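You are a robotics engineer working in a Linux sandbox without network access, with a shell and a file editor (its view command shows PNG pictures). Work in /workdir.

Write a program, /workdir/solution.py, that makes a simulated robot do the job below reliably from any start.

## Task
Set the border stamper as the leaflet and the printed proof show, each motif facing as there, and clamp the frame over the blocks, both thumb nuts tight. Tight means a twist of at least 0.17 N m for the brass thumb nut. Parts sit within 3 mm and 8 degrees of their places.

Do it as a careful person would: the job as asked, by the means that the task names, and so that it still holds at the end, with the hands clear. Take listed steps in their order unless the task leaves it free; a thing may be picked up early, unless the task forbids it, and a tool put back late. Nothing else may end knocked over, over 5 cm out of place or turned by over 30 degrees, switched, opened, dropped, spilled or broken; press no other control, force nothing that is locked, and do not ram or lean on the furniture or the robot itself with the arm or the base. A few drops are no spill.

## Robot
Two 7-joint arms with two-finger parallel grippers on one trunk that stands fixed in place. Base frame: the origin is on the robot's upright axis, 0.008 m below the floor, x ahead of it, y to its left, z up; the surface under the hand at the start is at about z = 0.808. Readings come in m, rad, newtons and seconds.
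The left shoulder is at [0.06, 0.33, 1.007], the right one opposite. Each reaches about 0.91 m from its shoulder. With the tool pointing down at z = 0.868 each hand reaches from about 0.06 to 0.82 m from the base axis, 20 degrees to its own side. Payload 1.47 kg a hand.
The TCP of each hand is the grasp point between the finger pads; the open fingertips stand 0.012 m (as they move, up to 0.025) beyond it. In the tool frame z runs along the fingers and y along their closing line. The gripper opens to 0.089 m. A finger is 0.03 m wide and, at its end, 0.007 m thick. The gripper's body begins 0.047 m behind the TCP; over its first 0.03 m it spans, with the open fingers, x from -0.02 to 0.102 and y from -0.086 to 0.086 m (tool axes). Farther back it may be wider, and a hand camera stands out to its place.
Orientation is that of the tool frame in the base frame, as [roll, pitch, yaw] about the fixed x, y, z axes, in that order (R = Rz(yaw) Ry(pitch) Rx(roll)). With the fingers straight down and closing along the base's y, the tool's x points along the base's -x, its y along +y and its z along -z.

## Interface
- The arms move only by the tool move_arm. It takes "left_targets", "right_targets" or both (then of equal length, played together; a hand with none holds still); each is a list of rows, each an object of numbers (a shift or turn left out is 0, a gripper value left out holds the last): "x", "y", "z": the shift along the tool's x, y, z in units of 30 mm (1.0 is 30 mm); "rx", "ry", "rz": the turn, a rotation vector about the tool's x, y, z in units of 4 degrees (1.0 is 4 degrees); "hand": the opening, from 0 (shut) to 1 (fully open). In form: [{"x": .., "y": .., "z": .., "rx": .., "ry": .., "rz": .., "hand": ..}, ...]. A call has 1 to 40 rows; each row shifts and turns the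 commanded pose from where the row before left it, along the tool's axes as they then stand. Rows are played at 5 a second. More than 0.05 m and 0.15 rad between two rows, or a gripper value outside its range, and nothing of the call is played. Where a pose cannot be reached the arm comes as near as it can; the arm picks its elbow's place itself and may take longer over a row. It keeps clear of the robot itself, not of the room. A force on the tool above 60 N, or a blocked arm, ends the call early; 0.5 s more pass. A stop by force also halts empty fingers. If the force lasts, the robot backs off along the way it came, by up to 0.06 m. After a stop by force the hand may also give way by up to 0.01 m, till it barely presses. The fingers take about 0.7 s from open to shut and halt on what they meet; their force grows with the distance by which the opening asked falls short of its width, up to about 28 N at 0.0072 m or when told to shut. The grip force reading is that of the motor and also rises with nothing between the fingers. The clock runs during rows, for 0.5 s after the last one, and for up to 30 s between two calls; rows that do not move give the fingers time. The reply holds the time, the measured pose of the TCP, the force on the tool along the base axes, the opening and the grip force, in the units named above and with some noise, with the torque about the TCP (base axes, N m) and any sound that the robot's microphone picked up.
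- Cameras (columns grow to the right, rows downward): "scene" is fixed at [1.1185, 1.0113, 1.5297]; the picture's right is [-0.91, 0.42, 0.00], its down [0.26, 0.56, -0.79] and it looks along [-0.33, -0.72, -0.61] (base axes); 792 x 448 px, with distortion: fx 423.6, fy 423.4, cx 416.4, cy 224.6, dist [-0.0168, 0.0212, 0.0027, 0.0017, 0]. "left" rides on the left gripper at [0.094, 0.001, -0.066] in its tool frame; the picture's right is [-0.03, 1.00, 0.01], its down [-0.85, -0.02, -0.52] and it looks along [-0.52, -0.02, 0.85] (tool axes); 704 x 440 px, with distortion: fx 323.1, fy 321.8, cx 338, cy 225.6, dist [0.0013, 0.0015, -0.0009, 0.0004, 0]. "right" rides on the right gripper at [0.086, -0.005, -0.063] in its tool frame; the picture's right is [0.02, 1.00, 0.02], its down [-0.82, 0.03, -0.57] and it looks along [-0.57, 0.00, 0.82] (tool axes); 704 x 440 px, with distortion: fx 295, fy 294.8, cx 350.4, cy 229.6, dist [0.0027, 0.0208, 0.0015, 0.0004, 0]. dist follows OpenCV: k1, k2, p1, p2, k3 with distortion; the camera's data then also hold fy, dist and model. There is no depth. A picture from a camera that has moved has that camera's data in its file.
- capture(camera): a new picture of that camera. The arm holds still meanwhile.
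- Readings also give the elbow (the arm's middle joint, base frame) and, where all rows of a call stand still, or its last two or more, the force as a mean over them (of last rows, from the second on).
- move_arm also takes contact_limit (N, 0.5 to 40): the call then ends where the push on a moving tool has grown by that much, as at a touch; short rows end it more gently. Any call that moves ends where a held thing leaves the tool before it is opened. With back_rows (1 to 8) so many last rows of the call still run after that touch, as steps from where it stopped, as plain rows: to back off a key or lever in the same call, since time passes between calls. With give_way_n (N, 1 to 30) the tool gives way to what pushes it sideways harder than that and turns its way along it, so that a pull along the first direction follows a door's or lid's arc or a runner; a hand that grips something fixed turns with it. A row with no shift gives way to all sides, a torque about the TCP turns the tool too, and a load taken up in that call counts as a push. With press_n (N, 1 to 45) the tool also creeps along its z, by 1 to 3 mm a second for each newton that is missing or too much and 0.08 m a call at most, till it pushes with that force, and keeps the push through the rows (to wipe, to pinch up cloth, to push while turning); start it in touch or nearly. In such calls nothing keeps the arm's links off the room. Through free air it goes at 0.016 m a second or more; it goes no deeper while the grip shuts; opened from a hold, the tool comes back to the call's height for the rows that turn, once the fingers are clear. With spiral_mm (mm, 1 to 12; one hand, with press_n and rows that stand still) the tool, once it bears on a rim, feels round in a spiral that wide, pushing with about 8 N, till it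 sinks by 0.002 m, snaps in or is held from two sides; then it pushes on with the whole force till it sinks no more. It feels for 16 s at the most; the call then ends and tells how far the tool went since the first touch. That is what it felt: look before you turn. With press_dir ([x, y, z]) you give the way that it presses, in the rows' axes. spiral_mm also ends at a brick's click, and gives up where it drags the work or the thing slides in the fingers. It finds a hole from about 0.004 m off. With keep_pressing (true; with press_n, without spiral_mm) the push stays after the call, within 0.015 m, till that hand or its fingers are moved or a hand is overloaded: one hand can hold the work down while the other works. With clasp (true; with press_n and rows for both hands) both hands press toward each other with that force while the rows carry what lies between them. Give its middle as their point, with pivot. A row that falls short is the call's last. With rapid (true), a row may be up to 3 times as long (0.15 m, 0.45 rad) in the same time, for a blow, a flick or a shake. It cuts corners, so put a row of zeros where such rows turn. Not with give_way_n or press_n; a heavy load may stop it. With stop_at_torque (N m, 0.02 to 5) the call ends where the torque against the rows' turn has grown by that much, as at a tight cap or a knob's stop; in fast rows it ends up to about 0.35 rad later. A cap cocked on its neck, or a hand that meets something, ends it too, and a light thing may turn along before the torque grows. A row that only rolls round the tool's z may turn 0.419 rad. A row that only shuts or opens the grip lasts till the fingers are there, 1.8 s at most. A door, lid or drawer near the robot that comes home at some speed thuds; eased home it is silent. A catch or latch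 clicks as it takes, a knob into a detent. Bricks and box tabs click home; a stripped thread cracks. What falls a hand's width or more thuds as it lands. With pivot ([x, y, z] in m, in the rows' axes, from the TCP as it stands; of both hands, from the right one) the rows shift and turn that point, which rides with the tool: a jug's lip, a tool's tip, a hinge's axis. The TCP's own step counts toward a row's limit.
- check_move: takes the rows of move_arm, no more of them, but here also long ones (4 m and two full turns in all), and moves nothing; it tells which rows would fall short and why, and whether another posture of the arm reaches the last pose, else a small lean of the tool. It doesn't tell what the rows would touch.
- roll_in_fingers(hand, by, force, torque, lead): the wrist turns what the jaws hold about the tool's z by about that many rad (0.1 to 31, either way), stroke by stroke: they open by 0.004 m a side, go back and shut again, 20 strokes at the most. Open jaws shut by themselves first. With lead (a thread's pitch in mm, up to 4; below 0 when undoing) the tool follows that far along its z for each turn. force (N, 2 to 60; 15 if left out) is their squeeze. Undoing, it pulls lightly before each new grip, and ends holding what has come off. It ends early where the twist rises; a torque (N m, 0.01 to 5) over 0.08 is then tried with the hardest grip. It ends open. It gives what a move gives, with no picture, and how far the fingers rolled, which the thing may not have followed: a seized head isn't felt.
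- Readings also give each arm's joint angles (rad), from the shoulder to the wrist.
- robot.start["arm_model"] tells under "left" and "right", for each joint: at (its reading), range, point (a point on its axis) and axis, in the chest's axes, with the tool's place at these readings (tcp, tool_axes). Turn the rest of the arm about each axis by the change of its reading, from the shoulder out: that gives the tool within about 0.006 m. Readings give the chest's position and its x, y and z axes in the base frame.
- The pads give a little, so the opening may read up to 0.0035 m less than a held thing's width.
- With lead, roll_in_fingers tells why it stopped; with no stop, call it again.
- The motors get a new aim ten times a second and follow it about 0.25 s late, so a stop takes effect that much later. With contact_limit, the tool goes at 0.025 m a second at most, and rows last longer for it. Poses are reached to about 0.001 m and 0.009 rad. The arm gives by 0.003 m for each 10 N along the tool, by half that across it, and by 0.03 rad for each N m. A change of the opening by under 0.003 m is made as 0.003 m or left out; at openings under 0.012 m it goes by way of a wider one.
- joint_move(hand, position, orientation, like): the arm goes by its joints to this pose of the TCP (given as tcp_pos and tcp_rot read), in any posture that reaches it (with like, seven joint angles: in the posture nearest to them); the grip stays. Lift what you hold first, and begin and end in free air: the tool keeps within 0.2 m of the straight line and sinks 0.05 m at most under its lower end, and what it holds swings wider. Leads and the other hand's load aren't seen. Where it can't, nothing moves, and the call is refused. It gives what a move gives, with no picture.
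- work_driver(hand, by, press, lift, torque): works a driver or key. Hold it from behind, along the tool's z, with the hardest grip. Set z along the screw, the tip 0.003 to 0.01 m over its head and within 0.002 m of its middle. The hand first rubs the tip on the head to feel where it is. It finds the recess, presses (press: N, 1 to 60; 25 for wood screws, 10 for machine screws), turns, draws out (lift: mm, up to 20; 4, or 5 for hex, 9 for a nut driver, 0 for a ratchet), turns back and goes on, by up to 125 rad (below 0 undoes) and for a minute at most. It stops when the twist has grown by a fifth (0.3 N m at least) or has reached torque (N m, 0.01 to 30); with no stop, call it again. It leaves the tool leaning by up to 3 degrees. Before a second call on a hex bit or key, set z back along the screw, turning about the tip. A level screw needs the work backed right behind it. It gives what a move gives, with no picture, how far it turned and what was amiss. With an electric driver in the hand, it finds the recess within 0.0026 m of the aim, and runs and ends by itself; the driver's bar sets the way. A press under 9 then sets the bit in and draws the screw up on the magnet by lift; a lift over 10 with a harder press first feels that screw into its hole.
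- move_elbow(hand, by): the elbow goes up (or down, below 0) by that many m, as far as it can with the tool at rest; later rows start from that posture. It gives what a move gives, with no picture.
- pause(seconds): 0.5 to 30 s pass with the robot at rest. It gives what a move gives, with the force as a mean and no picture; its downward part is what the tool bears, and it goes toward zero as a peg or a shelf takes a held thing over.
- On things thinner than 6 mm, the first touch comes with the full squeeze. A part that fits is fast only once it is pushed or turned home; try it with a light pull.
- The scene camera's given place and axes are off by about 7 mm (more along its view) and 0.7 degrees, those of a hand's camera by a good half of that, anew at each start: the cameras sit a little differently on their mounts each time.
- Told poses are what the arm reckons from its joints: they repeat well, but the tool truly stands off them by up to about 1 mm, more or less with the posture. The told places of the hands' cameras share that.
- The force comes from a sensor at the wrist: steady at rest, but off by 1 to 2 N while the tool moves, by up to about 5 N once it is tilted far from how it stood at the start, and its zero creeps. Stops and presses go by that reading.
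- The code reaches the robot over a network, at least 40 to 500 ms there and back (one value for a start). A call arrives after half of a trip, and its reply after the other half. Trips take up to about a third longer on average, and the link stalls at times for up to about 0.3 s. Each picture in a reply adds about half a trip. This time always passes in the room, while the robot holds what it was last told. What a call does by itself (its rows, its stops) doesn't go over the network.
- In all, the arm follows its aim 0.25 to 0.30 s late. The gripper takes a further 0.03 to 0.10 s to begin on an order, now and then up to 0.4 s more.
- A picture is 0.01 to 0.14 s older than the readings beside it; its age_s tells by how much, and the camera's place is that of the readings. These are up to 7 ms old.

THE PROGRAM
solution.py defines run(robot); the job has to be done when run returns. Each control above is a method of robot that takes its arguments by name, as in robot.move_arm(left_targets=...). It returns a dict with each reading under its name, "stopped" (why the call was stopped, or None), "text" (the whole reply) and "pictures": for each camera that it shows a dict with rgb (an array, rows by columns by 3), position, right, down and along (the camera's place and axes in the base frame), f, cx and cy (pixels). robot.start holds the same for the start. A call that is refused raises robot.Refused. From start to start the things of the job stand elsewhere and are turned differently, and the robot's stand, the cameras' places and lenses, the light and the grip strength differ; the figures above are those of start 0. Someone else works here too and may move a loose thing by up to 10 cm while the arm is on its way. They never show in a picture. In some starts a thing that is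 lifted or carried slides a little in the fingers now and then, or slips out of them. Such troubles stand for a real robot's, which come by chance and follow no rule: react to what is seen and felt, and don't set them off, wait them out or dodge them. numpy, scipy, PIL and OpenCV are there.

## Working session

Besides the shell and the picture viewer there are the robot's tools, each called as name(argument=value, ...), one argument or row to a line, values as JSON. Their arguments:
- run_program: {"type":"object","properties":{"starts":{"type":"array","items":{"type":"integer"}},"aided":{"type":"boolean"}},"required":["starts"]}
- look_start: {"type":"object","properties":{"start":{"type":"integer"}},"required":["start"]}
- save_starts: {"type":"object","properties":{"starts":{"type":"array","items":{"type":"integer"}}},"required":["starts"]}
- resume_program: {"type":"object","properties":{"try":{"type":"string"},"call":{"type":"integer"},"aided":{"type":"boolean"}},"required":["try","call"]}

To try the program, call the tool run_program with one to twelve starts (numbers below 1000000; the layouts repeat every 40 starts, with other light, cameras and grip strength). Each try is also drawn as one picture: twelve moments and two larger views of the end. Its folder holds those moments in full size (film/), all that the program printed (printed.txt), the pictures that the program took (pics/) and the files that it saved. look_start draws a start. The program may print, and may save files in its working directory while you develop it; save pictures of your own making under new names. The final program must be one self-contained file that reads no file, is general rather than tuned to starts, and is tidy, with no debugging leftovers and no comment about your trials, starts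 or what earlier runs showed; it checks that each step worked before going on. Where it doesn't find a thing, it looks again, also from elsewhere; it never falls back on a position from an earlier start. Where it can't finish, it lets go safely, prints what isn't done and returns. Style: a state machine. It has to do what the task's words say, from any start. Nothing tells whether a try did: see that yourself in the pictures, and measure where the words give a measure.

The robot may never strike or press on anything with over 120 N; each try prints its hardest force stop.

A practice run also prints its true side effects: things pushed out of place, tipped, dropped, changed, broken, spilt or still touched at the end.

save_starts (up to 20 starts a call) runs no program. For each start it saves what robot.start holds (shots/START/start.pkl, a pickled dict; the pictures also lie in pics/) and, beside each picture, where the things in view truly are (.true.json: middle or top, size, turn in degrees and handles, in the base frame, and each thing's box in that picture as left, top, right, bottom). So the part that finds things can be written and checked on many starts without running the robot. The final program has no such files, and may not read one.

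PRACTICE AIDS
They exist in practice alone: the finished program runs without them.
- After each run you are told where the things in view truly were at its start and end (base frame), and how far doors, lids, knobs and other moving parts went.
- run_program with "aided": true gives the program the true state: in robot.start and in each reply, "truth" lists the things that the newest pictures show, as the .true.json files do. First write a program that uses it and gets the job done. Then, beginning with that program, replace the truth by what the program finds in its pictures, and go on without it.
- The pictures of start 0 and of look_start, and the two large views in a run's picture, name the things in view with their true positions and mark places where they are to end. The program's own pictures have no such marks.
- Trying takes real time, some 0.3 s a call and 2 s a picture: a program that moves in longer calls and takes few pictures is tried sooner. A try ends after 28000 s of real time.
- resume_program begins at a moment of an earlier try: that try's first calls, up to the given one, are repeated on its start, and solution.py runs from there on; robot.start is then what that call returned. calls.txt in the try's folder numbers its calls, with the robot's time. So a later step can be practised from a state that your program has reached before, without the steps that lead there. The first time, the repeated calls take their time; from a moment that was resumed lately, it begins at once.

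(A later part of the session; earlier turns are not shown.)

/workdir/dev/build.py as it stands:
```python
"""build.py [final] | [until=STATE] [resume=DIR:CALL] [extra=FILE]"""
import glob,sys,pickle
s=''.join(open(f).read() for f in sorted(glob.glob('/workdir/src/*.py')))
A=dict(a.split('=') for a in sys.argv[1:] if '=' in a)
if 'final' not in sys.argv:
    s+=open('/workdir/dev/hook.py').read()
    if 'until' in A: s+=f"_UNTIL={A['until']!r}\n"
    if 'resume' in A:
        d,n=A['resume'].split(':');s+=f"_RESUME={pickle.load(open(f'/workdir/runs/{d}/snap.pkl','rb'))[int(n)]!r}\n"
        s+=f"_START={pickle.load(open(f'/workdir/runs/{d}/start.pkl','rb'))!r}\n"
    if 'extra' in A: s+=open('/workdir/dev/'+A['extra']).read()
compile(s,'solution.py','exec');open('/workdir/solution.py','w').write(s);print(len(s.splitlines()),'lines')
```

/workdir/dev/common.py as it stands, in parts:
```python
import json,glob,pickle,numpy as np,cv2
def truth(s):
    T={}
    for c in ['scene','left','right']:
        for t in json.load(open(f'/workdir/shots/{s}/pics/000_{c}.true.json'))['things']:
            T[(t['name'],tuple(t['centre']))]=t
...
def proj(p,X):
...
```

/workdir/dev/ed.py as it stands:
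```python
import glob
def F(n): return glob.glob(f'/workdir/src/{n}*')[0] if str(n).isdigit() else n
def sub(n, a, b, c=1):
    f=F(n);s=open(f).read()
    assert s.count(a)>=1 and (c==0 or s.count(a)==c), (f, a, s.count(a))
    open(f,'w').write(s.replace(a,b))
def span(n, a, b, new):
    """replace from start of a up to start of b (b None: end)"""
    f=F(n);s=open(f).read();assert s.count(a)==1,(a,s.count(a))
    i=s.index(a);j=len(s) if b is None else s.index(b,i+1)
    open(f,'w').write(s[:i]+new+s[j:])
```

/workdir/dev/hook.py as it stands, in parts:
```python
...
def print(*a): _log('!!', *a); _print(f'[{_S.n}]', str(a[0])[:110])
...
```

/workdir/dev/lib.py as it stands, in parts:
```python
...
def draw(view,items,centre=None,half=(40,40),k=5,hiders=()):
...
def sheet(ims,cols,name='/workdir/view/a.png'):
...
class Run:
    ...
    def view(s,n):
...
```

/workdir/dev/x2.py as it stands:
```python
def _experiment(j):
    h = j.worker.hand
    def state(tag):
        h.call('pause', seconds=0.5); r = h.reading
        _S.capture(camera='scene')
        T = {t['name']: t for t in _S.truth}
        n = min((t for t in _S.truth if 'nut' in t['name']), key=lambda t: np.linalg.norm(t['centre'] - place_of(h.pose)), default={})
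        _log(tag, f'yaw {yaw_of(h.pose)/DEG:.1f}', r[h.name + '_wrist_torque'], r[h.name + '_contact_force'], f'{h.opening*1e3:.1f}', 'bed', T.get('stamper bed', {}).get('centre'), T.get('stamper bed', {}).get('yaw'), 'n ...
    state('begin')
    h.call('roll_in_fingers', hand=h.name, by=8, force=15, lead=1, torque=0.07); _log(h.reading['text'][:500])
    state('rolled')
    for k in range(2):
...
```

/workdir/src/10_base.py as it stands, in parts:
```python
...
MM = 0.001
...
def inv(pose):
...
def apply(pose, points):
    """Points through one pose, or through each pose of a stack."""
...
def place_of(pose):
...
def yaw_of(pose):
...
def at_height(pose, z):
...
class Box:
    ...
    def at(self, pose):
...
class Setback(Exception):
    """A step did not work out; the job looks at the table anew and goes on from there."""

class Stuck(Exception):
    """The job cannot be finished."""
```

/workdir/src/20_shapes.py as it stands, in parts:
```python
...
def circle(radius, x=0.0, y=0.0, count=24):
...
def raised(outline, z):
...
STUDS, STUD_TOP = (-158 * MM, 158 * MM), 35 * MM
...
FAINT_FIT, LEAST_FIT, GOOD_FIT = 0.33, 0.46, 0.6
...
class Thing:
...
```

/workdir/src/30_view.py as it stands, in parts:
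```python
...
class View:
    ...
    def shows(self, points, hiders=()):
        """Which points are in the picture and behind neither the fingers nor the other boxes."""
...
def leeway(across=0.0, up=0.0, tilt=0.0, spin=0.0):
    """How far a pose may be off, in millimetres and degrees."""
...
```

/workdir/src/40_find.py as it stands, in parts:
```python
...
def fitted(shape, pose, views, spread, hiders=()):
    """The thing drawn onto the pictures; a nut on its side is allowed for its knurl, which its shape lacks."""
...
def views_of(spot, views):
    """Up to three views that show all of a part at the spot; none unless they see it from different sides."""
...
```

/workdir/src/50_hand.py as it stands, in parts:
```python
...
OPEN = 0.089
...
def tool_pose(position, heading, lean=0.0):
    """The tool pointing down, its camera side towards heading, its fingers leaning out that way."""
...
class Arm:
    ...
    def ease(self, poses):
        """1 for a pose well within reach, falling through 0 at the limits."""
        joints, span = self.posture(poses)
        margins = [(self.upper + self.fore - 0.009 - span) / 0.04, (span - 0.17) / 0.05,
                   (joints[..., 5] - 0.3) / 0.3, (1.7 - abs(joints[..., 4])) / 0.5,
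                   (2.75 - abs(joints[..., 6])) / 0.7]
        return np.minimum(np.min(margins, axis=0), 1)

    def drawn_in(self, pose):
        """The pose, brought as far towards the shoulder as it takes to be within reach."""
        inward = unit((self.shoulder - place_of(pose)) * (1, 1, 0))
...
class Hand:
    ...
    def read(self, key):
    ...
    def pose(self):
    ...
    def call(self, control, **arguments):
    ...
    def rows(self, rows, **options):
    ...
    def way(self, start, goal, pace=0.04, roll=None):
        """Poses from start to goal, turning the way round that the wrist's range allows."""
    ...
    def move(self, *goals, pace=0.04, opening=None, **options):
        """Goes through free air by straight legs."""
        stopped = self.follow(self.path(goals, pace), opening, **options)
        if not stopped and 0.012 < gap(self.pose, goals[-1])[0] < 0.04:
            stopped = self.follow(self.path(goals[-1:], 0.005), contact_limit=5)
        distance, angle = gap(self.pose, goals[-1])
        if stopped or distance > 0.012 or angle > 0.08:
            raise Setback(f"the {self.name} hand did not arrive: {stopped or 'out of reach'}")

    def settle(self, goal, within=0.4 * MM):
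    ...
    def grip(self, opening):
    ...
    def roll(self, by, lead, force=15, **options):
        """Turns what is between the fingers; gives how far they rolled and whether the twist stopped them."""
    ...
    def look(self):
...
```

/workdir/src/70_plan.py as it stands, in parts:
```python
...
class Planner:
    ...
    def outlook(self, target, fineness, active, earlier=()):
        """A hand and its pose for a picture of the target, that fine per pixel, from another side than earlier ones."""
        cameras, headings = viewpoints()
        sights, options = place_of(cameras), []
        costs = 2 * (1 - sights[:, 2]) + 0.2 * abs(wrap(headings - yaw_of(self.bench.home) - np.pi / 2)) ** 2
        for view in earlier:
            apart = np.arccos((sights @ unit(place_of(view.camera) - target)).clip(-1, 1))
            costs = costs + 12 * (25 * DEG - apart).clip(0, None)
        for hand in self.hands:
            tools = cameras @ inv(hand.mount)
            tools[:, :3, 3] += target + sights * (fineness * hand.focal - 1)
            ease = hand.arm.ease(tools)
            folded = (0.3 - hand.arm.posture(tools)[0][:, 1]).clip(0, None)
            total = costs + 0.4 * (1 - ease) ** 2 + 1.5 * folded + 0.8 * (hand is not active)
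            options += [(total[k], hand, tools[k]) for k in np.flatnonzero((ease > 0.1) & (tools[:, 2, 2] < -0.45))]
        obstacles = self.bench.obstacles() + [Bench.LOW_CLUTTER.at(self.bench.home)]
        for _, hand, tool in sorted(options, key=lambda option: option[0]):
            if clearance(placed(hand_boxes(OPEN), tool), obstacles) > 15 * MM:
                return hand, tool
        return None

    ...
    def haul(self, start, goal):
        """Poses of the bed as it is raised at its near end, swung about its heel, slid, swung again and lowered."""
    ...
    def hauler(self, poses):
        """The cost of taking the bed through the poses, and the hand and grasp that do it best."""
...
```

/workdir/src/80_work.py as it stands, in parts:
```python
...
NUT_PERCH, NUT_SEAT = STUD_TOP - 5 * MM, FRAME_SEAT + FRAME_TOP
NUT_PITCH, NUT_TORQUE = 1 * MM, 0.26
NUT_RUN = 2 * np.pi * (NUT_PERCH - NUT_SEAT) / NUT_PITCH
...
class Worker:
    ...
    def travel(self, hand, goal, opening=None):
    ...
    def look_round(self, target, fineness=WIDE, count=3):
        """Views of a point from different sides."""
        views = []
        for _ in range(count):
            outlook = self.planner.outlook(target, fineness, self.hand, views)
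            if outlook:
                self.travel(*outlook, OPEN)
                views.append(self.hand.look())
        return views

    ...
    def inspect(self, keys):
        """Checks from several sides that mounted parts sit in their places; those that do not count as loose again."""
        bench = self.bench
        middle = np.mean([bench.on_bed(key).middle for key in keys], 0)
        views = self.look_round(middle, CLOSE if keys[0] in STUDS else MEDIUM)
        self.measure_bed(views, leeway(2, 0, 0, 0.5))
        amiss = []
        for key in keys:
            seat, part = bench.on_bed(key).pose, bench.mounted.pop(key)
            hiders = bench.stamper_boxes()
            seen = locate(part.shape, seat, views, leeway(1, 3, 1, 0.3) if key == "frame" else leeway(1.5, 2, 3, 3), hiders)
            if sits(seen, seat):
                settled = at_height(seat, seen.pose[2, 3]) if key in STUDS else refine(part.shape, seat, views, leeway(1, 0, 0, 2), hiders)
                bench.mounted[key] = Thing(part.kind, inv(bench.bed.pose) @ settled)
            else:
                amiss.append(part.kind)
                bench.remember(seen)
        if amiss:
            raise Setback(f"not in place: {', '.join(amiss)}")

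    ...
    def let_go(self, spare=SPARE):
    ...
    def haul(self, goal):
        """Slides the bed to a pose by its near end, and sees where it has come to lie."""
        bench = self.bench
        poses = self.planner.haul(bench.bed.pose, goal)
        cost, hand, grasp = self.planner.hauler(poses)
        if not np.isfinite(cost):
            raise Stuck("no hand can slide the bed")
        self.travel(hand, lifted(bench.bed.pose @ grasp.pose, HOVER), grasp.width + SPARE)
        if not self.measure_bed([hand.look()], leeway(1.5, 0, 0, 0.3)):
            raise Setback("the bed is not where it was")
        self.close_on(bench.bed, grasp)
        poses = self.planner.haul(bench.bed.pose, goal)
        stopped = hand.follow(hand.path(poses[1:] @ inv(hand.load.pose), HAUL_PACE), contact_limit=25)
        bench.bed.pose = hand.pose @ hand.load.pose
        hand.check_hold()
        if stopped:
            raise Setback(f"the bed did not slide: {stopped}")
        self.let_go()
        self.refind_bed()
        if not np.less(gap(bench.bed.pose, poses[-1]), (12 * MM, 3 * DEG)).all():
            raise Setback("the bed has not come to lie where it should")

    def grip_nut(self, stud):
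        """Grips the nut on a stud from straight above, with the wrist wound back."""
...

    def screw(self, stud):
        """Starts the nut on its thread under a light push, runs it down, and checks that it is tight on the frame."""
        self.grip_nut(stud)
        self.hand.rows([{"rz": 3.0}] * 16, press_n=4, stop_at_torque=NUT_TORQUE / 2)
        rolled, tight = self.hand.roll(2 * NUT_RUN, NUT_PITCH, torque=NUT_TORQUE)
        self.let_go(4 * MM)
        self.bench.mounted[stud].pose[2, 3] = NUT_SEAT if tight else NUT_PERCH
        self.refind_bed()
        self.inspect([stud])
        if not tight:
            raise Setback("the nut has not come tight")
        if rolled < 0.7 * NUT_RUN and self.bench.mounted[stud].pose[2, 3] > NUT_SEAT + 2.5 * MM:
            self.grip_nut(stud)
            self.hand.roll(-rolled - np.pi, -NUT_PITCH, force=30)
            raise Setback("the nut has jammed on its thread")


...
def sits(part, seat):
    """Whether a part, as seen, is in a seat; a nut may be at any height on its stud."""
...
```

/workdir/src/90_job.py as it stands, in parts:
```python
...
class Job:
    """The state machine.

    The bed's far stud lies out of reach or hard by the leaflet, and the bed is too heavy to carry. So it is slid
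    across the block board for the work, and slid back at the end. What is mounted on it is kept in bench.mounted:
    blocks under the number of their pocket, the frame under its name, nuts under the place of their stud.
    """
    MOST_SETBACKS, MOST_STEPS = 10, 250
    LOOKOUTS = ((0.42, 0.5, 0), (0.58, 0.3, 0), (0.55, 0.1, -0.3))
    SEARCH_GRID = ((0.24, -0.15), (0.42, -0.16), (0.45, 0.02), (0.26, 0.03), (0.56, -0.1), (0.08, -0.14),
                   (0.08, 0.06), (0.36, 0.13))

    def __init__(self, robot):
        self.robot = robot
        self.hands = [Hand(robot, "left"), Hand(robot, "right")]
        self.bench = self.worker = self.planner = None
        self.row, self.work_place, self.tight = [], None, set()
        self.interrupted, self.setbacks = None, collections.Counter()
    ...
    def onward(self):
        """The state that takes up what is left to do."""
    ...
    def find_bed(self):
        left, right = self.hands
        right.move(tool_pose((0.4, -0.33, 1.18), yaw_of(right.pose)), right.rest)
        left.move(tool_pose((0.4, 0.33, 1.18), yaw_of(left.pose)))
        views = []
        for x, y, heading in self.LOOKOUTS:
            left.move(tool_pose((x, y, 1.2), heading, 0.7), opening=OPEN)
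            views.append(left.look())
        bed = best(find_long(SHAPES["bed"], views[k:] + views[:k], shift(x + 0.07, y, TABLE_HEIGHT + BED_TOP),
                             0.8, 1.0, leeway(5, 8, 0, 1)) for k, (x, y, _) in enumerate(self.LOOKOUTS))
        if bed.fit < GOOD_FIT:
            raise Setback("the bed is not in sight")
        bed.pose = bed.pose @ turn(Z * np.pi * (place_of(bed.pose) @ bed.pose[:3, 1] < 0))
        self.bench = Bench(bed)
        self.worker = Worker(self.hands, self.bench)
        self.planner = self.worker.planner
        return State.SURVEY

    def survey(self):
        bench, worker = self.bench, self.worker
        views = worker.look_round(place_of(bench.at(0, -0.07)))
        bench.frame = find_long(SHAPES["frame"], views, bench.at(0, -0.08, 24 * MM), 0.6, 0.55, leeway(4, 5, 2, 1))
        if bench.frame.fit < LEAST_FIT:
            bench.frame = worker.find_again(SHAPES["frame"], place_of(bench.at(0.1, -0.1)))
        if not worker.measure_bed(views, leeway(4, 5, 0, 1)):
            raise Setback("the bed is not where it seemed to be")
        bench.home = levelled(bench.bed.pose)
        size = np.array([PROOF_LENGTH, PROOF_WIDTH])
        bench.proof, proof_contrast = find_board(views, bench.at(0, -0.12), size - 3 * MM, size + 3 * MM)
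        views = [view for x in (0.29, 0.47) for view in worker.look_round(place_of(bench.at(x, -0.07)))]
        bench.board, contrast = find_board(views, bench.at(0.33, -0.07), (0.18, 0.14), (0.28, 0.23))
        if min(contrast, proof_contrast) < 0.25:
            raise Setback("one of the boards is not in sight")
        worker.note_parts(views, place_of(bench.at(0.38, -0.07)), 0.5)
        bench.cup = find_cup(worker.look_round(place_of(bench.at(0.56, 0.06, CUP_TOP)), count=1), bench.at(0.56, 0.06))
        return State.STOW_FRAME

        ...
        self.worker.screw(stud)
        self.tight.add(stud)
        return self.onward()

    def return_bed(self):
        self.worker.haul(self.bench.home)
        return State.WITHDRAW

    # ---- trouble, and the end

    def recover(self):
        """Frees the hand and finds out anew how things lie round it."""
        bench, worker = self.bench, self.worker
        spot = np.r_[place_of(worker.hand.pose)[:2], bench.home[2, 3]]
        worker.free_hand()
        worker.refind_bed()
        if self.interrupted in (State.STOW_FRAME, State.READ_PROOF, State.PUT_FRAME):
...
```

```bash
cd /workdir && cut -c1-260 runs/028_start11/log.txt | grep -v "^left\|^right"
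```

```text
[3 p1 1718s] begin yaw 118.3 [0.11, -0.06, 0.01] [-0.3, -0.5, -0.3] 38.5 bed [0.555, 0.029, 0.834] -145.0 nut -136.0 [0.426, -0.061, 0.849]
[4 p1 1752s]   roll the twist at the wrist rose to the torque asked for 4.014 z 0.8719 1]|chest position: [-0.0002, -0.0, 1.0069]|chest axes: [[1.0, 0.0, 0.0], [0.0, 1.0, 0.0], [0.0, 0.0, 1.0]]|fingers rolled: 4.014|strokes: 4|stopped: the twist at the wrist r
[4 p1 1752s] time: 1752.2
[6 p2 1753s] rolled yaw -67.6 [0.12, -0.02, 0.02] [0.0, -0.5, -0.3] 38.5 bed [0.554, 0.03, 0.834] -146.0 nut -22.0 [0.424, -0.059, 0.848]
[9 p3 1756s] gripped yaw -67.5 [0.11, -0.02, 0.0] [-0.1, -0.5, -0.3] 25.2 bed [0.554, 0.03, 0.834] -146.0 nut -22.0 [0.424, -0.059, 0.848]
[12 p4 1759s] step None yaw -71.1 [0.1, -0.02, 0.09] [0.1, -0.2, -0.3] 25.2 bed [0.554, 0.03, 0.834] -146.0 nut -26.0 [0.424, -0.059, 0.848]
[15 p5 1761s] step None yaw -75.3 [0.08, -0.06, 0.15] [-0.3, 0.1, -0.5] 25.2 bed [0.555, 0.03, 0.834] -146.0 nut -30.0 [0.424, -0.059, 0.848]
[18 p6 1764s] step None yaw -79.2 [0.07, -0.05, 0.11] [-0.1, -0.1, -0.1] 25.2 bed [0.558, 0.024, 0.834] -148.0 nut -34.0 [0.424, -0.059, 0.848]
[21 p7 1766s] step None yaw -83.1 [0.02, -0.01, 0.22] [-2.7, -0.5, -0.2] 25.2 bed [0.562, 0.016, 0.834] -151.0 nut -37.0 [0.423, -0.059, 0.848]
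[24 p8 1769s] step None yaw -87.0 [0.1, 0.04, 0.28] [-2.8, -0.8, 0.1] 25.2 bed [0.562, 0.016, 0.834] -152.0 nut -40.0 [0.423, -0.06, 0.848]
[27 p9 1772s] step None yaw -91.1 [0.12, -0.01, 0.15] [-3.1, -1.4, -0.2] 25.2 bed [0.566, 0.007, 0.834] -155.0 nut -44.0 [0.423, -0.06, 0.848]
[30 p10 1774s] step None yaw -95.0 [0.07, -0.01, 0.21] [-3.8, -2.3, 0.0] 25.2 bed [0.568, -0.001, 0.834] -158.0 nut -48.0 [0.422, -0.06, 0.848]
[33 p11 1777s] step None yaw -99.2 [0.04, -0.01, 0.2] [-4.8, -2.5, 0.1] 25.2 bed [0.572, -0.01, 0.834] -161.0 nut -51.0 [0.422, -0.061, 0.848]
[36 p12 1780s] step None yaw -103.3 [-0.01, 0.09, 0.16] [-4.2, -2.0, 0.2] 25.2 bed [0.575, -0.019, 0.834] -165.0 nut -55.0 [0.422, -0.061, 0.848]
[39 p13 1782s] step None yaw -107.1 [0.04, 0.02, 0.17] [-4.5, -1.9, 0.1] 25.2 bed [0.577, -0.028, 0.834] -168.0 nut -59.0 [0.422, -0.061, 0.848]
[42 p14 1785s] step None yaw -111.1 [0.1, 0.09, 0.24] [-2.4, -0.5, 0.5] 25.6 bed [0.58, -0.034, 0.834] -171.0 nut -63.0 [0.424, -0.059, 0.848]
[45 p15 1788s] step None yaw -114.8 [0.11, 0.11, 0.33] [-0.4, 1.8, 0.1] 25.6 bed [0.58, -0.036, 0.834] -172.0 nut -65.0 [0.424, -0.059, 0.848]
[48 p16 1790s] step None yaw -118.9 [0.11, 0.09, 0.29] [-2.3, 0.0, 0.0] 25.6 bed [0.58, -0.039, 0.834] -173.0 nut -67.0 [0.424, -0.059, 0.848]
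[51 p17 1793s] step None yaw -123.1 [0.09, 0.09, 0.29] [-2.9, -0.4, 0.8] 25.9 bed [0.581, -0.039, 0.834] -173.0 nut -67.0 [0.424, -0.059, 0.848]
```

```bash
cd /workdir && python - <<'E'
s=open('dev/x2.py').read()
i=s.index("    h.grip(0); state('gripped')")
s=s[:i]+'''    for k in range(2):
        h.rows([{'rz': -2.0}] * 4); h.grip(0); state('gripped')
        s = h.rows([{'rz': 2.0}] * 4, stop_at_torque=0.21); state(f'step {s}')
        h.grip(0.037); state('open')
'''
open('dev/x2.py','w').write(s)
E
python dev/build.py resume=027_start11:591 extra=x2.py
```

```text
2161 lines
```

resume_program(
  try="027_start11",
  call=598,
  aided=true,
)

```text
start 11: the program ran to its end; ended at 1772 s after 26 calls; force stops 0; side effects: the hand isn't clear of bs bed; picture: runs/029_start11/film.png
truly, at the start (base frame, m): stamper bed middle [0.781, 0.237, 0.827], turned -131.0 degrees; green leaf block middle [0.388, -0.099, 0.822], turned -38.0 degrees; blue flower block middle [0.333, -0.01, 0.822], turned 178.0 degrees; green leaf block middle [0.502, -0.096, 0.83], turned -93.0 degrees; yellow diamond block middle [0.393, 0.099, 0.822], turned 98.0 degrees; red heart block middle [0.49, 0.213, 0.822], turned -155.0 degrees; yellow diamond block middle [0.542, 0.038, 0.83], turned -46.0 degrees; green leaf block middle [0.425, 0.142, 0.822], turned 141.0 degrees; blue flower block middle [0.609, 0.047, 0.83], turned -167.0 degrees; green leaf block middle [0.619, -0.024, 0.822], turned 135.0 degrees; clamp frame middle [0.704, 0.328, 0.826], turned -95.0 degrees; brass thumb nut middle [0.312, -0.072, 0.817], turned 15.0 degrees; brass thumb nut middle [0.514, 0.139, 0.826], turned -90.0 degrees; filling cup middle [0.478, -0.24,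 0.857], turned 52.0 degrees; block board middle [0.514, 0.038, 0.814], turned -129.0 degrees; trigger middle [0.634, -0.314, 0.96], turned to -0.0 degrees (shut 0.0, open 17.0)
truly, at the end (base frame, m): stamper bed middle [0.557, 0.025, 0.834], turned -148.0 degrees; green leaf block middle [0.607, 0.057, 0.838], turned -148.0 degrees; blue flower block middle [0.633, 0.073, 0.838], turned -57.0 degrees; green leaf block middle [0.506, -0.007, 0.838], turned 32.0 degrees; yellow diamond block middle [0.532, 0.009, 0.838], turned 33.0 degrees; red heart block middle [0.557, 0.025, 0.838], turned -148.0 degrees; yellow diamond block middle [0.582, 0.041, 0.838], turned -148.0 degrees; green leaf block middle [0.658, 0.089, 0.838], turned 32.0 degrees; blue flower block middle [0.481, -0.023, 0.838], turned -58.0 degrees; green leaf block middle [0.456, -0.039, 0.838], turned -147.0 degrees; clamp frame middle [0.557, 0.024, 0.836], turned 32.0 degrees; brass thumb nut middle [0.423, -0.06, 0.848], turned -27.0 degrees; brass thumb nut middle [0.69, 0.11, 0.848], turned -76.0 degrees; block board middle [0.515, 0.039, 0.814], turned -130.0 degrees; filling cup middle [0.478, -0.24, 0.857], turned 52.0 degrees; wooden clapper middle [0.632, -0.2, 0.83], turned 141.0 degrees
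truly, parts that move: trigger turns from 0 (shut) to 17 (open) degrees: -0 at the start, -0 to -0 on the way, -0 at the end
```

```bash
cd /workdir && cut -c1-360 runs/029_start11/log.txt | grep -v "^left\|^right"
```

```text
[3 p1 1718s] begin yaw 118.3 [0.09, -0.06, 0.01] [-0.3, -0.3, -0.3] 38.5 bed [0.555, 0.029, 0.834] -145.0 nut -136.0 [0.426, -0.061, 0.849]
[4 p1 1752s]   roll the twist at the wrist rose to the torque asked for 4.014 z 0.8719 1]|chest position: [-0.0002, -0.0, 1.0069]|chest axes: [[1.0, 0.0, 0.0], [0.0, 1.0, 0.0], [0.0, 0.0, 1.0]]|fingers rolled: 4.014|strokes: 4|stopped: the twist at the wrist rose to the torque asked for
[4 p1 1752s] time: 1752.2
[6 p2 1753s] rolled yaw -67.6 [0.12, -0.02, 0.02] [0.0, -0.5, -0.3] 38.5 bed [0.554, 0.03, 0.834] -146.0 nut -22.0 [0.424, -0.059, 0.848]
[10 p3 1758s] gripped yaw -35.4 [0.11, -0.03, 0.01] [0.1, 0.1, -0.5] 25.2 bed [0.554, 0.03, 0.834] -146.0 nut -22.0 [0.424, -0.059, 0.848]
[11 p3 1759s]   STOP stopped in row 3 (left hand): the torque grew by the amount asked; the commanded pose is now the measured one
[13 p4 1760s] step stopped in row 3 (left hand): the torque grew by the amount asked; the commanded pose is now the measured one yaw -40.3 [0.05, 0.03, 0.04] [0.4, -0.7, -0.4] 25.2 bed [0.556, 0.027, 0.834] -147.0 nut -26.0 [0.424, -0.059, 0.848]
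[16 p5 1763s] open yaw -40.3 [0.06, -0.01, 0.02] [0.0, -0.1, -0.3] 37.1 bed [0.556, 0.027, 0.834] -147.0 nut -26.0 [0.424, -0.059, 0.848]
[20 p6 1767s] gripped yaw -8.1 [0.12, 0.02, 0.02] [0.7, 0.2, 0.1] 25.2 bed [0.556, 0.027, 0.834] -147.0 nut -25.0 [0.424, -0.06, 0.848]
[21 p6 1768s]   STOP stopped in row 2 (left hand): the torque grew by the amount asked; the commanded pose is now the measured one
[23 p7 1769s] step stopped in row 2 (left hand): the torque grew by the amount asked; the commanded pose is now the measured one yaw -11.1 [0.13, -0.01, -0.1] [1.3, -0.6, -0.5] 25.2 bed [0.557, 0.025, 0.834] -147.0 nut -27.0 [0.423, -0.06, 0.848]
[26 p8 1772s] open yaw -11.1 [0.14, -0.01, 0.02] [0.0, -0.6, -0.3] 37.1 bed [0.557, 0.025, 0.834] -148.0 nut -27.0 [0.423, -0.06, 0.848]
```

```bash
cd /workdir && python - <<'E'
s=open('dev/x2.py').read()
i=s.index("    for k in range(2):")
s=s[:i]+'''    for t in (0.08, 0.12, 0.16, 0.2, 0.24, 0.28, 0.34, 0.4, 0.5):
        h.grip(0); h.call('pause', seconds=0.5)
        s = h.rows([{'rz': 0.2}] * 20, stop_at_torque=t); q = h.reading[h.name + '_wrist_torque']; state(f'step {t} {str(s)[:18]} {q}')
        h.grip(0.037)
'''
open('dev/x2.py','w').write(s)
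E
python dev/build.py resume=027_start11:591 extra=x2.py
```

```text
2161 lines
```

resume_program(
  try="027_start11",
  call=598,
  aided=true,
)

```text
start 11: the program ran to its end; ended at 1827 s after 60 calls; force stops 0; side effects: bs block8 is still touched; picture: runs/030_start11/film.png
truly, at the start (base frame, m): stamper bed middle [0.781, 0.237, 0.827], turned -131.0 degrees; green leaf block middle [0.388, -0.099, 0.822], turned -38.0 degrees; blue flower block middle [0.333, -0.01, 0.822], turned 178.0 degrees; green leaf block middle [0.502, -0.096, 0.83], turned -93.0 degrees; yellow diamond block middle [0.393, 0.099, 0.822], turned 98.0 degrees; red heart block middle [0.49, 0.213, 0.822], turned -155.0 degrees; yellow diamond block middle [0.542, 0.038, 0.83], turned -46.0 degrees; green leaf block middle [0.425, 0.142, 0.822], turned 141.0 degrees; blue flower block middle [0.609, 0.047, 0.83], turned -167.0 degrees; green leaf block middle [0.619, -0.024, 0.822], turned 135.0 degrees; clamp frame middle [0.704, 0.328, 0.826], turned -95.0 degrees; brass thumb nut middle [0.312, -0.072, 0.817], turned 15.0 degrees; brass thumb nut middle [0.514, 0.139, 0.826], turned -90.0 degrees; filling cup middle [0.478, -0.24, 0.857], turned 52.0 degrees; block board middle [0.514, 0.038, 0.814], turned -129.0 degrees; trigger middle [0.634, -0.314, 0.96], turned to -0.0 degrees (shut 0.0, open 17.0)
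truly, at the end (base frame, m): stamper bed middle [0.574, -0.027, 0.834], turned -168.0 degrees; green leaf block middle [0.632, -0.015, 0.838], turned -168.0 degrees; blue flower block middle [0.662, -0.008, 0.838], turned -78.0 degrees; green leaf block middle [0.515, -0.04, 0.838], turned 12.0 degrees; yellow diamond block middle [0.545, -0.034, 0.838], turned 12.0 degrees; red heart block middle [0.574, -0.028, 0.838], turned -168.0 degrees; yellow diamond block middle [0.603, -0.021, 0.838], turned -168.0 degrees; green leaf block middle [0.691, -0.002, 0.838], turned 12.0 degrees; blue flower block middle [0.486, -0.046, 0.838], turned -78.0 degrees; green leaf block middle [0.457, -0.052, 0.838], turned -168.0 degrees; clamp frame middle [0.574, -0.028, 0.836], turned 12.0 degrees; brass thumb nut middle [0.42, -0.06, 0.848], turned -59.0 degrees; brass thumb nut middle [0.729, 0.006, 0.848], turned -97.0 degrees; block board middle [0.516, 0.04, 0.814], turned -130.0 degrees; filling cup middle [0.478, -0.24, 0.857], turned 52.0 degrees; wooden clapper middle [0.632, -0.2, 0.83], turned 141.0 degrees
truly, parts that move: trigger turns from 0 (shut) to 17 (open) degrees: -0 at the start, -0 to -0 on the way, -0 at the end
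```

```bash
cd /workdir && cut -c1-200 runs/030_start11/log.txt | grep "step\|rolled yaw"
```

```text
[6 p2 1754s] rolled yaw -68.3 [0.09, -0.04, 0.02] [-0.1, -0.3, -0.5] 38.5 bed [0.554, 0.03, 0.834] -146.0 nut -23.0 [0.423, -0.059, 0.848]
[11 p3 1759s] step 0.08 stopped in row 3 ( [0.2, -0.07, 0.07] yaw -68.5 [0.13, -0.03, -0.06] [0.0, -0.6, -0.3] 25.2 bed [0.554, 0.03, 0.834] -146.0 nut -24.0 [0.423, -0.059, 0.848]
[17 p4 1765s] step 0.12 stopped in row 3 ( [0.07, 0.09, -0.01] yaw -68.9 [0.11, 0.05, 0.01] [0.2, -0.7, -0.2] 25.2 bed [0.554, 0.03, 0.834] -146.0 nut -24.0 [0.423, -0.059, 0.848]
[23 p5 1772s] step 0.16 stopped in row 3 ( [0.16, -0.09, -0.15] yaw -69.2 [0.09, 0.04, 0.01] [0.1, -0.5, -0.2] 25.2 bed [0.554, 0.03, 0.834] -146.0 nut -24.0 [0.423, -0.059, 0.848]
[29 p6 1778s] step 0.2 stopped in row 3 ( [0.2, -0.14, -0.1] yaw -69.6 [0.09, 0.0, -0.06] [0.3, -0.2, -0.4] 25.2 bed [0.554, 0.03, 0.834] -146.0 nut -25.0 [0.423, -0.059, 0.848]
[35 p7 1785s] step 0.24 stopped in row 5 ( [0.11, 0.02, 0.04] yaw -71.9 [0.16, -0.02, -0.08] [0.3, -0.6, 0.0] 25.2 bed [0.554, 0.03, 0.834] -146.0 nut -27.0 [0.423, -0.059, 0.848]
[41 p8 1796s] step 0.28 stopped in row 16  [0.12, -0.07, -0.27] yaw -82.2 [0.1, -0.04, -0.16] [0.3, -2.9, -0.3] 25.2 bed [0.561, 0.017, 0.834] -151.0 nut -37.0 [0.423, -0.059, 0.848]
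[47 p9 1802s] step 0.34 stopped in row 3 ( [0.11, 0.03, -0.28] yaw -82.6 [0.08, 0.06, -0.12] [0.8, -1.7, -0.1] 25.2 bed [0.562, 0.015, 0.834] -152.0 nut -37.0 [0.422, -0.059, 0.848]
[53 p10 1812s] step 0.4 stopped in row 13  [0.08, 0.05, -0.14] yaw -91.4 [0.09, -0.01, -0.08] [0.0, -1.2, -0.5] 25.2 bed [0.566, 0.004, 0.834] -156.0 nut -44.0 [0.421, -0.059, 0.848]
[59 p11 1826s] step 0.5 None [0.08, 0.05, 0.3] yaw -106.6 [0.1, 0.23, 0.3] [-2.9, -2.1, -0.2] 25.2 bed [0.574, -0.027, 0.834] -168.0 nut -59.0 [0.42, -0.06, 0.848]
```

```bash
cd /workdir/dev && cat > e.py <<'E'
from ed import *
span(80,'    def screw(','        self.let_go(4 * MM)','''    def screw(self, stud):
        """Starts the nut on its thread under a light push, runs it down, and checks that it is tight on the frame.

        The full twist is given in short turns only, since the bed may turn along under it.
        """
        hand, rolled, tight = self.hand, 0.0, False
        self.grip_nut(stud)
        hand.rows([{"rz": 3.0}] * 16, press_n=4, stop_at_torque=NUT_TORQUE / 2)
        for snug in (0.07, 0.08, 0.12):
            if not tight:
                rolled += hand.roll(2 * NUT_RUN - rolled, NUT_PITCH, torque=snug)[0]
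                tight = hand.roll(0.5, NUT_PITCH, force=30, torque=NUT_TORQUE)[1]
''')
sub(80,'1 * MM, 0.26','1 * MM, 0.25')
# other arm
sub(50,'''                   (2.75 - abs(joints[..., 6])) / 0.7]
''','''                   (2.75 - abs(joints[..., 6])) / 0.7]
        for back in (self.hand_length / 2, self.hand_length):
            to_other = self.shoulder * (1, -1, 1) - place_of(poses) + back * poses[..., :3, 2]
            margins.append((np.linalg.norm(to_other[..., :2], axis=-1) - 0.25) / 0.05)
''')
sub(10,'''class Stuck(''','''class Shortfall(Setback):
    """An arm could not go all the way."""


class Stuck(''')
sub(50,'''        if stopped or distance > 0.012 or angle > 0.08:
            raise Setback(f"the {self.name} hand did not arrive: {stopped or 'out of reach'}")
''','''        if stopped:
            raise Setback(stopped)
        if distance > 0.012 or angle > 0.08:
            raise Shortfall(f"the {self.name} hand did not arrive")
''')
sub(80,'''                self.travel(*outlook, OPEN)
                views''','''                with contextlib.suppress(Shortfall):
                    self.travel(*outlook, OPEN)
                views''')
# calibration
sub(90,'''        right.move(tool_pose((0.4, -0.33, 1.18), yaw_of(right.pose)), right.rest)
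''','''        for pose in (tool_pose((0.4, -0.33, 1.18), yaw_of(right.pose)), right.ready, right.rest):
            right.move(pose, opening=OPEN)
            right.look()    # tells how its camera sits
''')
# sits
span(80,'''            if sits(seen, seat):''','''            else:
                amiss''','''            settled = fitted(part.shape, at_height(seat, seen.pose[2, 3]) if key in STUDS else seat, views, leeway(1, 0, 0, 2), hiders)
            if sits(seen, seat) or settled.fit > max(seen.fit - 0.02, LEAST_FIT):
                bench.mounted[key] = Thing(part.kind, inv(bench.bed.pose) @ settled.pose)
''')
span(90,'    def return_bed(','    # ---- trouble','''    def return_bed(self):
        """Where the nuts have turned the bed out of one hand's range, it is first set straight by the other."""
        bench, planner = self.bench, self.planner
        direct = np.isfinite(planner.hauler(planner.haul(bench.bed.pose, bench.home))[0])
        self.worker.haul(bench.home if direct else self.work_place)
        return self.onward()

''')
E
python e.py; cat > t.py <<'E'
from lib import *
for d,a,z,C in (('027_start4',7,12,[(.473,.016,.808),(.474,.138,.816),(.489,.297,.808)]),('027_start25',40,45,[(.478,.333,.811)])):
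    R=Run(d);b=R.bench(z+2)
    if d[-1]=='4': sheet([draw(R.view(k),[(p.shape,p.pose) for p in b.loose],half=(352,220),k=.7) for k in range(a,z+1)],3)
    V=[R.view(k) for k in range(a,z+1)]
    for c in C:
        c=np.array(c);v=views_of(c,V);print(d,c,apply(inv(b.home),c),len(v),[int(x.shows(c+raised(circle(14*MM,count=6),0)).all()) for x in V])
E
timeout 200 python t.py
```

```text
027_start4 [0.473 0.016 0.808] [0.5607 0.0704 0.0119] 0 [0, 0, 0, 0, 0, 1]
027_start4 [0.474 0.138 0.816] [0.4387 0.0693 0.0199] 0 [0, 0, 0, 0, 0, 1]
027_start4 [0.489 0.297 0.808] [0.2794 0.0815 0.0119] 0 [0, 1, 0, 1, 0, 0]
027_start25 [0.478 0.333 0.811] [0.2165 0.0475 0.0116] 0 [0, 0, 1, 0, 0, 1]
```

View /workdir/view/a.png

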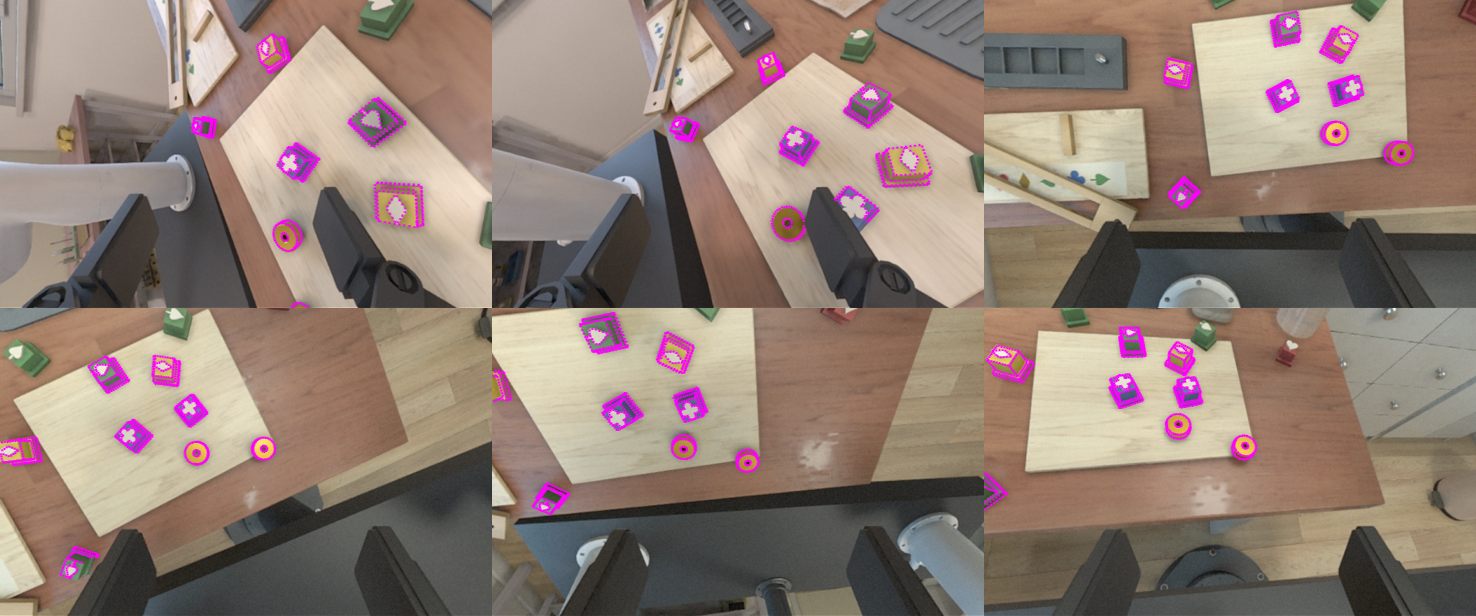

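```bash
cd /workdir/dev && python - <<'E'
from ed import *
sub(90,'((0.24, -0.15), (0.42, -0.16), (0.45, 0.02), (0.26, 0.03), (0.56','((0.45, 0.04), (0.26, 0.04), (0.42, -0.16), (0.24, -0.15), (0.56')
sub(90,'bench.at(x, -0.07)','bench.at(x, -0.05)')
sub(70,'1.5 * folded','folded')
E
cd ..; python dev/build.py; cp -r src src_bak2
```

```text
2166 lines
```

run_program(
  starts=[1,4,25,2],
  aided=true,
)

```text
start 1: the program ran to its end; ended at 1430 s after 512 calls; force stops 0; side effects: none; picture: runs/031_start1/film.png
truly, at the start (base frame, m): stamper bed middle [0.746, 0.228, 0.811], turned -131.0 degrees; green leaf block middle [0.515, -0.031, 0.813], turned -74.0 degrees; blue flower block middle [0.621, -0.007, 0.805], turned -115.0 degrees; green leaf block middle [0.442, -0.066, 0.813], turned 91.0 degrees; yellow diamond block middle [0.466, -0.204, 0.805], turned -124.0 degrees; red heart block middle [0.538, -0.121, 0.805], turned 164.0 degrees; yellow diamond block middle [0.572, -0.077, 0.805], turned -27.0 degrees; green leaf block middle [0.303, -0.121, 0.805], turned 88.0 degrees; blue flower block middle [0.549, 0.097, 0.81], turned 55.0 degrees; green leaf block middle [0.556, 0.031, 0.813], turned -104.0 degrees; clamp frame middle [0.653, 0.284, 0.814], turned -130.0 degrees; brass thumb nut middle [0.325, -0.016, 0.806], turned -126.0 degrees; brass thumb nut middle [0.372, -0.063, 0.809], turned 57.0 degrees; block board middle [0.472, -0.007, 0.797], turned -128.0 degrees; filling cup middle [0.526, -0.365, 0.841], turned -1.0 degrees; wooden clapper middle [0.606, -0.287, 0.816], turned -32.0 degrees
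truly, at the end (base frame, m): stamper bed middle [0.752, 0.228, 0.811], turned -132.0 degrees; green leaf block middle [0.833, 0.317, 0.815], turned 48.0 degrees; blue flower block middle [0.812, 0.295, 0.815], turned -132.0 degrees; green leaf block middle [0.672, 0.138, 0.815], turned -132.0 degrees; yellow diamond block middle [0.772, 0.251, 0.815], turned -132.0 degrees; red heart block middle [0.753, 0.228, 0.815], turned -132.0 degrees; yellow diamond block middle [0.732, 0.205, 0.815], turned 49.0 degrees; green leaf block middle [0.713, 0.183, 0.815], turned 48.0 degrees; blue flower block middle [0.692, 0.161, 0.815], turned 139.0 degrees; green leaf block middle [0.792, 0.273, 0.815], turned -132.0 degrees; clamp frame middle [0.753, 0.228, 0.814], turned -132.0 degrees; brass thumb nut middle [0.647, 0.11, 0.825], turned 140.0 degrees; brass thumb nut middle [0.857, 0.346, 0.825], turned 37.0 degrees
truly, parts that move: trigger turns from 0 (shut) to 17 (open) degrees: -0 at the start, -0 to -0 on the way, -0 at the end; filler flap turns from 0 (shut) to 125 (open) degrees: 0 at the start, 0 to 0 on the way, 0 at the end; spray button slides from 0 (shut) to 5 (open) mm: -0 at the start, -0 to -0 on the way, -0 at the end; heat dial turns from 0 (shut) to 270 (open) degrees: 0 at the start, 0 to 0 on the way, 0 at the end
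[512] The stamper is set and clamped.

start 4: the program ran to its end; ended at 1902 s after 663 calls; force stops 0; side effects: none; picture: runs/031_start4/film.png
truly, at the start (base frame, m): stamper bed middle [0.414, 0.577, 0.814], turned -91.0 degrees; green leaf block middle [0.265, 0.34, 0.808], turned 138.0 degrees; blue flower block middle [0.377, 0.228, 0.816], turned 28.0 degrees; green leaf block middle [0.446, 0.227, 0.816], turned -79.0 degrees; yellow diamond block middle [0.403, 0.344, 0.808], turned 168.0 degrees; red heart block middle [0.473, 0.016, 0.808], turned -112.0 degrees; yellow diamond block middle [0.431, 0.169, 0.816], turned 154.0 degrees; green leaf block middle [0.474, 0.138, 0.816], turned -125.0 degrees; blue flower block middle [0.383, 0.159, 0.816], turned -71.0 degrees; green leaf block middle [0.489, 0.297, 0.808], turned -64.0 degrees; clamp frame middle [0.301, 0.559, 0.813], turned -116.0 degrees; brass thumb nut middle [0.336, 0.169, 0.811], turned 116.0 degrees; brass thumb nut middle [0.315, 0.097, 0.811], turned 76.0 degrees; filling cup middle [0.552, -0.016, 0.844], turned 121.0 degrees; trigger middle [0.701, 0.022, 0.946], turned to -0.0 degrees (shut 0.0, open 17.0); proof board middle [0.303, 0.559, 0.804], turned -88.0 degrees
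truly, at the end (base frame, m): stamper bed middle [0.415, 0.578, 0.814], turned -91.0 degrees; green leaf block middle [0.414, 0.518, 0.818], turned 89.0 degrees; blue flower block middle [0.417, 0.668, 0.818], turned 89.0 degrees; green leaf block middle [0.416, 0.639, 0.818], turned -91.0 degrees; yellow diamond block middle [0.414, 0.549, 0.818], turned 89.0 degrees; red heart block middle [0.414, 0.579, 0.818], turned -91.0 degrees; yellow diamond block middle [0.415, 0.609, 0.818], turned 89.0 degrees; green leaf block middle [0.412, 0.459, 0.818], turned -91.0 degrees; blue flower block middle [0.413, 0.489, 0.818], turned -91.0 degrees; green leaf block middle [0.418, 0.699, 0.818], turned 89.0 degrees; clamp frame middle [0.415, 0.579, 0.816], turned 89.0 degrees; brass thumb nut middle [0.411, 0.42, 0.828], turned 165.0 degrees; brass thumb nut middle [0.418, 0.736, 0.828], turned 7.0 degrees; proof board middle [0.303, 0.559, 0.804], turned -88.0 degrees
truly, parts that move: trigger turns from 0 (shut) to 17 (open) degrees: -0 at the start, -0 to -0 on the way, -0 at the end; spray button slides from 0 (shut) to 5 (open) mm: -0 at the start, -0 to -0 on the way, -0 at the end; filler flap turns from 0 (shut) to 125 (open) degrees: 0 at the start, 0 to 0 on the way, 0 at the end; steam dial turns from 0 (shut) to 120 (open) degrees: 0 at the start, 0 to 0 on the way, 0 at the end
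[179] CLEAR_LANE: stopped in row 8 (left hand): the held thing left the tool; the commanded pose is now the measured
[374] SET_BLOCK: the heart has slipped out of the fingers
[663] The stamper is set and clamped.

start 25: the program ran to its end; ended at 2002 s after 658 calls; force stops 0; side effects: none; picture: runs/031_start25/film.png
truly, at the start (base frame, m): stamper bed middle [0.425, 0.547, 0.817], turned -88.0 degrees; green leaf block middle [0.335, 0.051, 0.811], turned 65.0 degrees; blue flower block middle [0.265, 0.18, 0.811], turned 178.0 degrees; green leaf block middle [0.26, 0.135, 0.811], turned -133.0 degrees; yellow diamond block middle [0.389, 0.229, 0.819], turned 179.0 degrees; red heart block middle [0.433, 0.291, 0.819], turned -135.0 degrees; yellow diamond block middle [0.491, 0.219, 0.815], turned 93.0 degrees; green leaf block middle [0.256, 0.257, 0.811], turned 72.0 degrees; blue flower block middle [0.453, 0.175, 0.819], turned -94.0 degrees; green leaf block middle [0.453, 0.126, 0.819], turned -133.0 degrees; clamp frame middle [0.341, 0.55, 0.819], turned -89.0 degrees; brass thumb nut middle [0.434, 0.065, 0.807], turned 14.0 degrees; brass thumb nut middle [0.478, 0.333, 0.811], turned 172.0 degrees; proof board middle [0.316, 0.549, 0.807], turned -89.0 degrees; spray button middle [0.657, 0.608, 0.942], slid to -0.0 (shut 0.0, open 0.005); filler flap middle [0.655, 0.596, 0.913], turned to 0.0 degrees (shut 0.0, open 125.0)
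truly, at the end (base frame, m): stamper bed middle [0.426, 0.547, 0.817], turned -88.0 degrees; green leaf block middle [0.423, 0.667, 0.821], turned 92.0 degrees; blue flower block middle [0.429, 0.457, 0.821], turned 92.0 degrees; green leaf block middle [0.428, 0.487, 0.821], turned 92.0 degrees; yellow diamond block middle [0.425, 0.577, 0.821], turned -88.0 degrees; red heart block middle [0.426, 0.547, 0.821], turned -87.0 degrees; yellow diamond block middle [0.428, 0.517, 0.821], turned -88.0 degrees; green leaf block middle [0.429, 0.428, 0.821], turned -88.0 degrees; blue flower block middle [0.423, 0.637, 0.821], turned 2.0 degrees; green leaf block middle [0.424, 0.607, 0.821], turned -88.0 degrees; clamp frame middle [0.426, 0.548, 0.819], turned 92.0 degrees; brass thumb nut middle [0.421, 0.705, 0.831], turned -62.0 degrees; brass thumb nut middle [0.431, 0.389, 0.831], turned -171.0 degrees; proof board middle [0.316, 0.549, 0.807], turned -89.0 degrees
truly, parts that move: spray button slides from 0 (shut) to 5 (open) mm: -0 at the start, -0 to -0 on the way, -0 at the end; filler flap turns from 0 (shut) to 125 (open) degrees: 0 at the start, 0 to 0 on the way, 0 at the end; steam dial turns from 0 (shut) to 120 (open) degrees: 0 at the start, 0 to 0 on the way, 0 at the end; trigger turns from 0 (shut) to 17 (open) degrees: -0 at the start, -0 to -0 on the way, -0 at the end
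[104] CLEAR_LANE: stopped in row 6 (left hand): the held thing left the tool; the commanded pose is now the measured
[134] CLEAR_LANE: stopped in row 4 (left hand): the held thing left the tool; the commanded pose is now the measured
[465] PUT_NUT: stopped in row 8 (left hand): the held thing left the tool; the commanded pose is now the measured on
[498] PUT_NUT: there is no way to take the nut
[658] The stamper is set and clamped.

start 2: the program ran to its end; ended at 1171 s after 489 calls; force stops 0; side effects: bs block4 on the floor; picture: runs/031_start2/film.png
truly, at the start (base frame, m): stamper bed middle [0.715, 0.251, 0.812], turned -90.0 degrees; green leaf block middle [0.723, 0.03, 0.815], turned -137.0 degrees; blue flower block middle [0.621, -0.18, 0.815], turned -94.0 degrees; green leaf block middle [0.658, -0.109, 0.815], turned 34.0 degrees; yellow diamond block middle [0.584, -0.227, 0.806], turned 102.0 degrees; red heart block middle [0.6, -0.113, 0.815], turned 68.0 degrees; yellow diamond block middle [0.732, -0.065, 0.815], turned 67.0 degrees; green leaf block middle [0.64, -0.238, 0.806], turned 87.0 degrees; blue flower block middle [0.682, -0.054, 0.815], turned 144.0 degrees; green leaf block middle [0.727, -0.225, 0.806], turned 169.0 degrees; clamp frame middle [0.614, 0.213, 0.81], turned -155.0 degrees; brass thumb nut middle [0.794, -0.147, 0.802], turned 17.0 degrees; brass thumb nut middle [0.604, 0.011, 0.81], turned 96.0 degrees; proof board middle [0.6, 0.232, 0.803], turned -83.0 degrees; block board middle [0.678, -0.082, 0.799], turned -84.0 degrees
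truly, at the end (base frame, m): stamper bed middle [0.72, -0.031, 0.819], turned -87.0 degrees; green leaf block middle [0.714, 0.089, 0.822], turned 93.0 degrees; blue flower block middle [0.716, 0.059, 0.822], turned -178.0 degrees; green leaf block middle [0.717, 0.03, 0.823], turned -87.0 degrees; yellow diamond block middle [0.718, 0.0, 0.823], turned 93.0 degrees; red heart block middle [-0.367, 0.841, 0.006], turned -80.0 degrees; yellow diamond block middle [0.583, 0.099, 0.814], turned 0.0 degrees; green leaf block middle [0.64, -0.238, 0.806], turned 87.0 degrees; blue flower block middle [0.655, -0.297, 0.806], turned 120.0 degrees; green leaf block middle [0.594, -0.285, 0.806], turned -90.0 degrees; clamp frame middle [0.622, 0.236, 0.815], turned -83.0 degrees; brass thumb nut middle [0.794, -0.147, 0.802], turned 17.0 degrees; brass thumb nut middle [0.604, 0.012, 0.81], turned 96.0 degrees; filling cup middle [0.886, -0.305, 0.842], turned 121.0 degrees; block board middle [0.678, -0.082, 0.799], turned -84.0 degrees; wooden clapper middle [0.979, -0.178, 0.816], turned -175.0 degrees
truly, parts that move: spray button slides from 0 (shut) to 5 (open) mm: -0 at the start, -0 to -0 on the way, -0 at the end; steam dial turns from 0 (shut) to 120 (open) degrees: 0 at the start, 0 to 0 on the way, 0 at the end; filler flap turns from 0 (shut) to 125 (open) degrees: 0 at the start, 0 to 0 on the way, 0 at the end; trigger turns from 0 (shut) to 17 (open) degrees: -0 at the start, -0 to -0 on the way, -0 at the end
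[90] CLEAR_LANE: the leaf is not where it was
[343] SET_BLOCK: the heart did not go into its place
[375] SET_BLOCK: stopped in row 4 (right hand): the held thing left the tool; the commanded pose is now the measured
[468] SET_BLOCK: a heart is missing
CRASH error("OpenCV(4.12.0) :-1: error: (-5:Bad argument) in function 'GaussianBlur'\n> Overload resolution failed:\n>  - src is not a numpy array, neither  ['g', 'note_parts', 'find_parts', 'blur']
```

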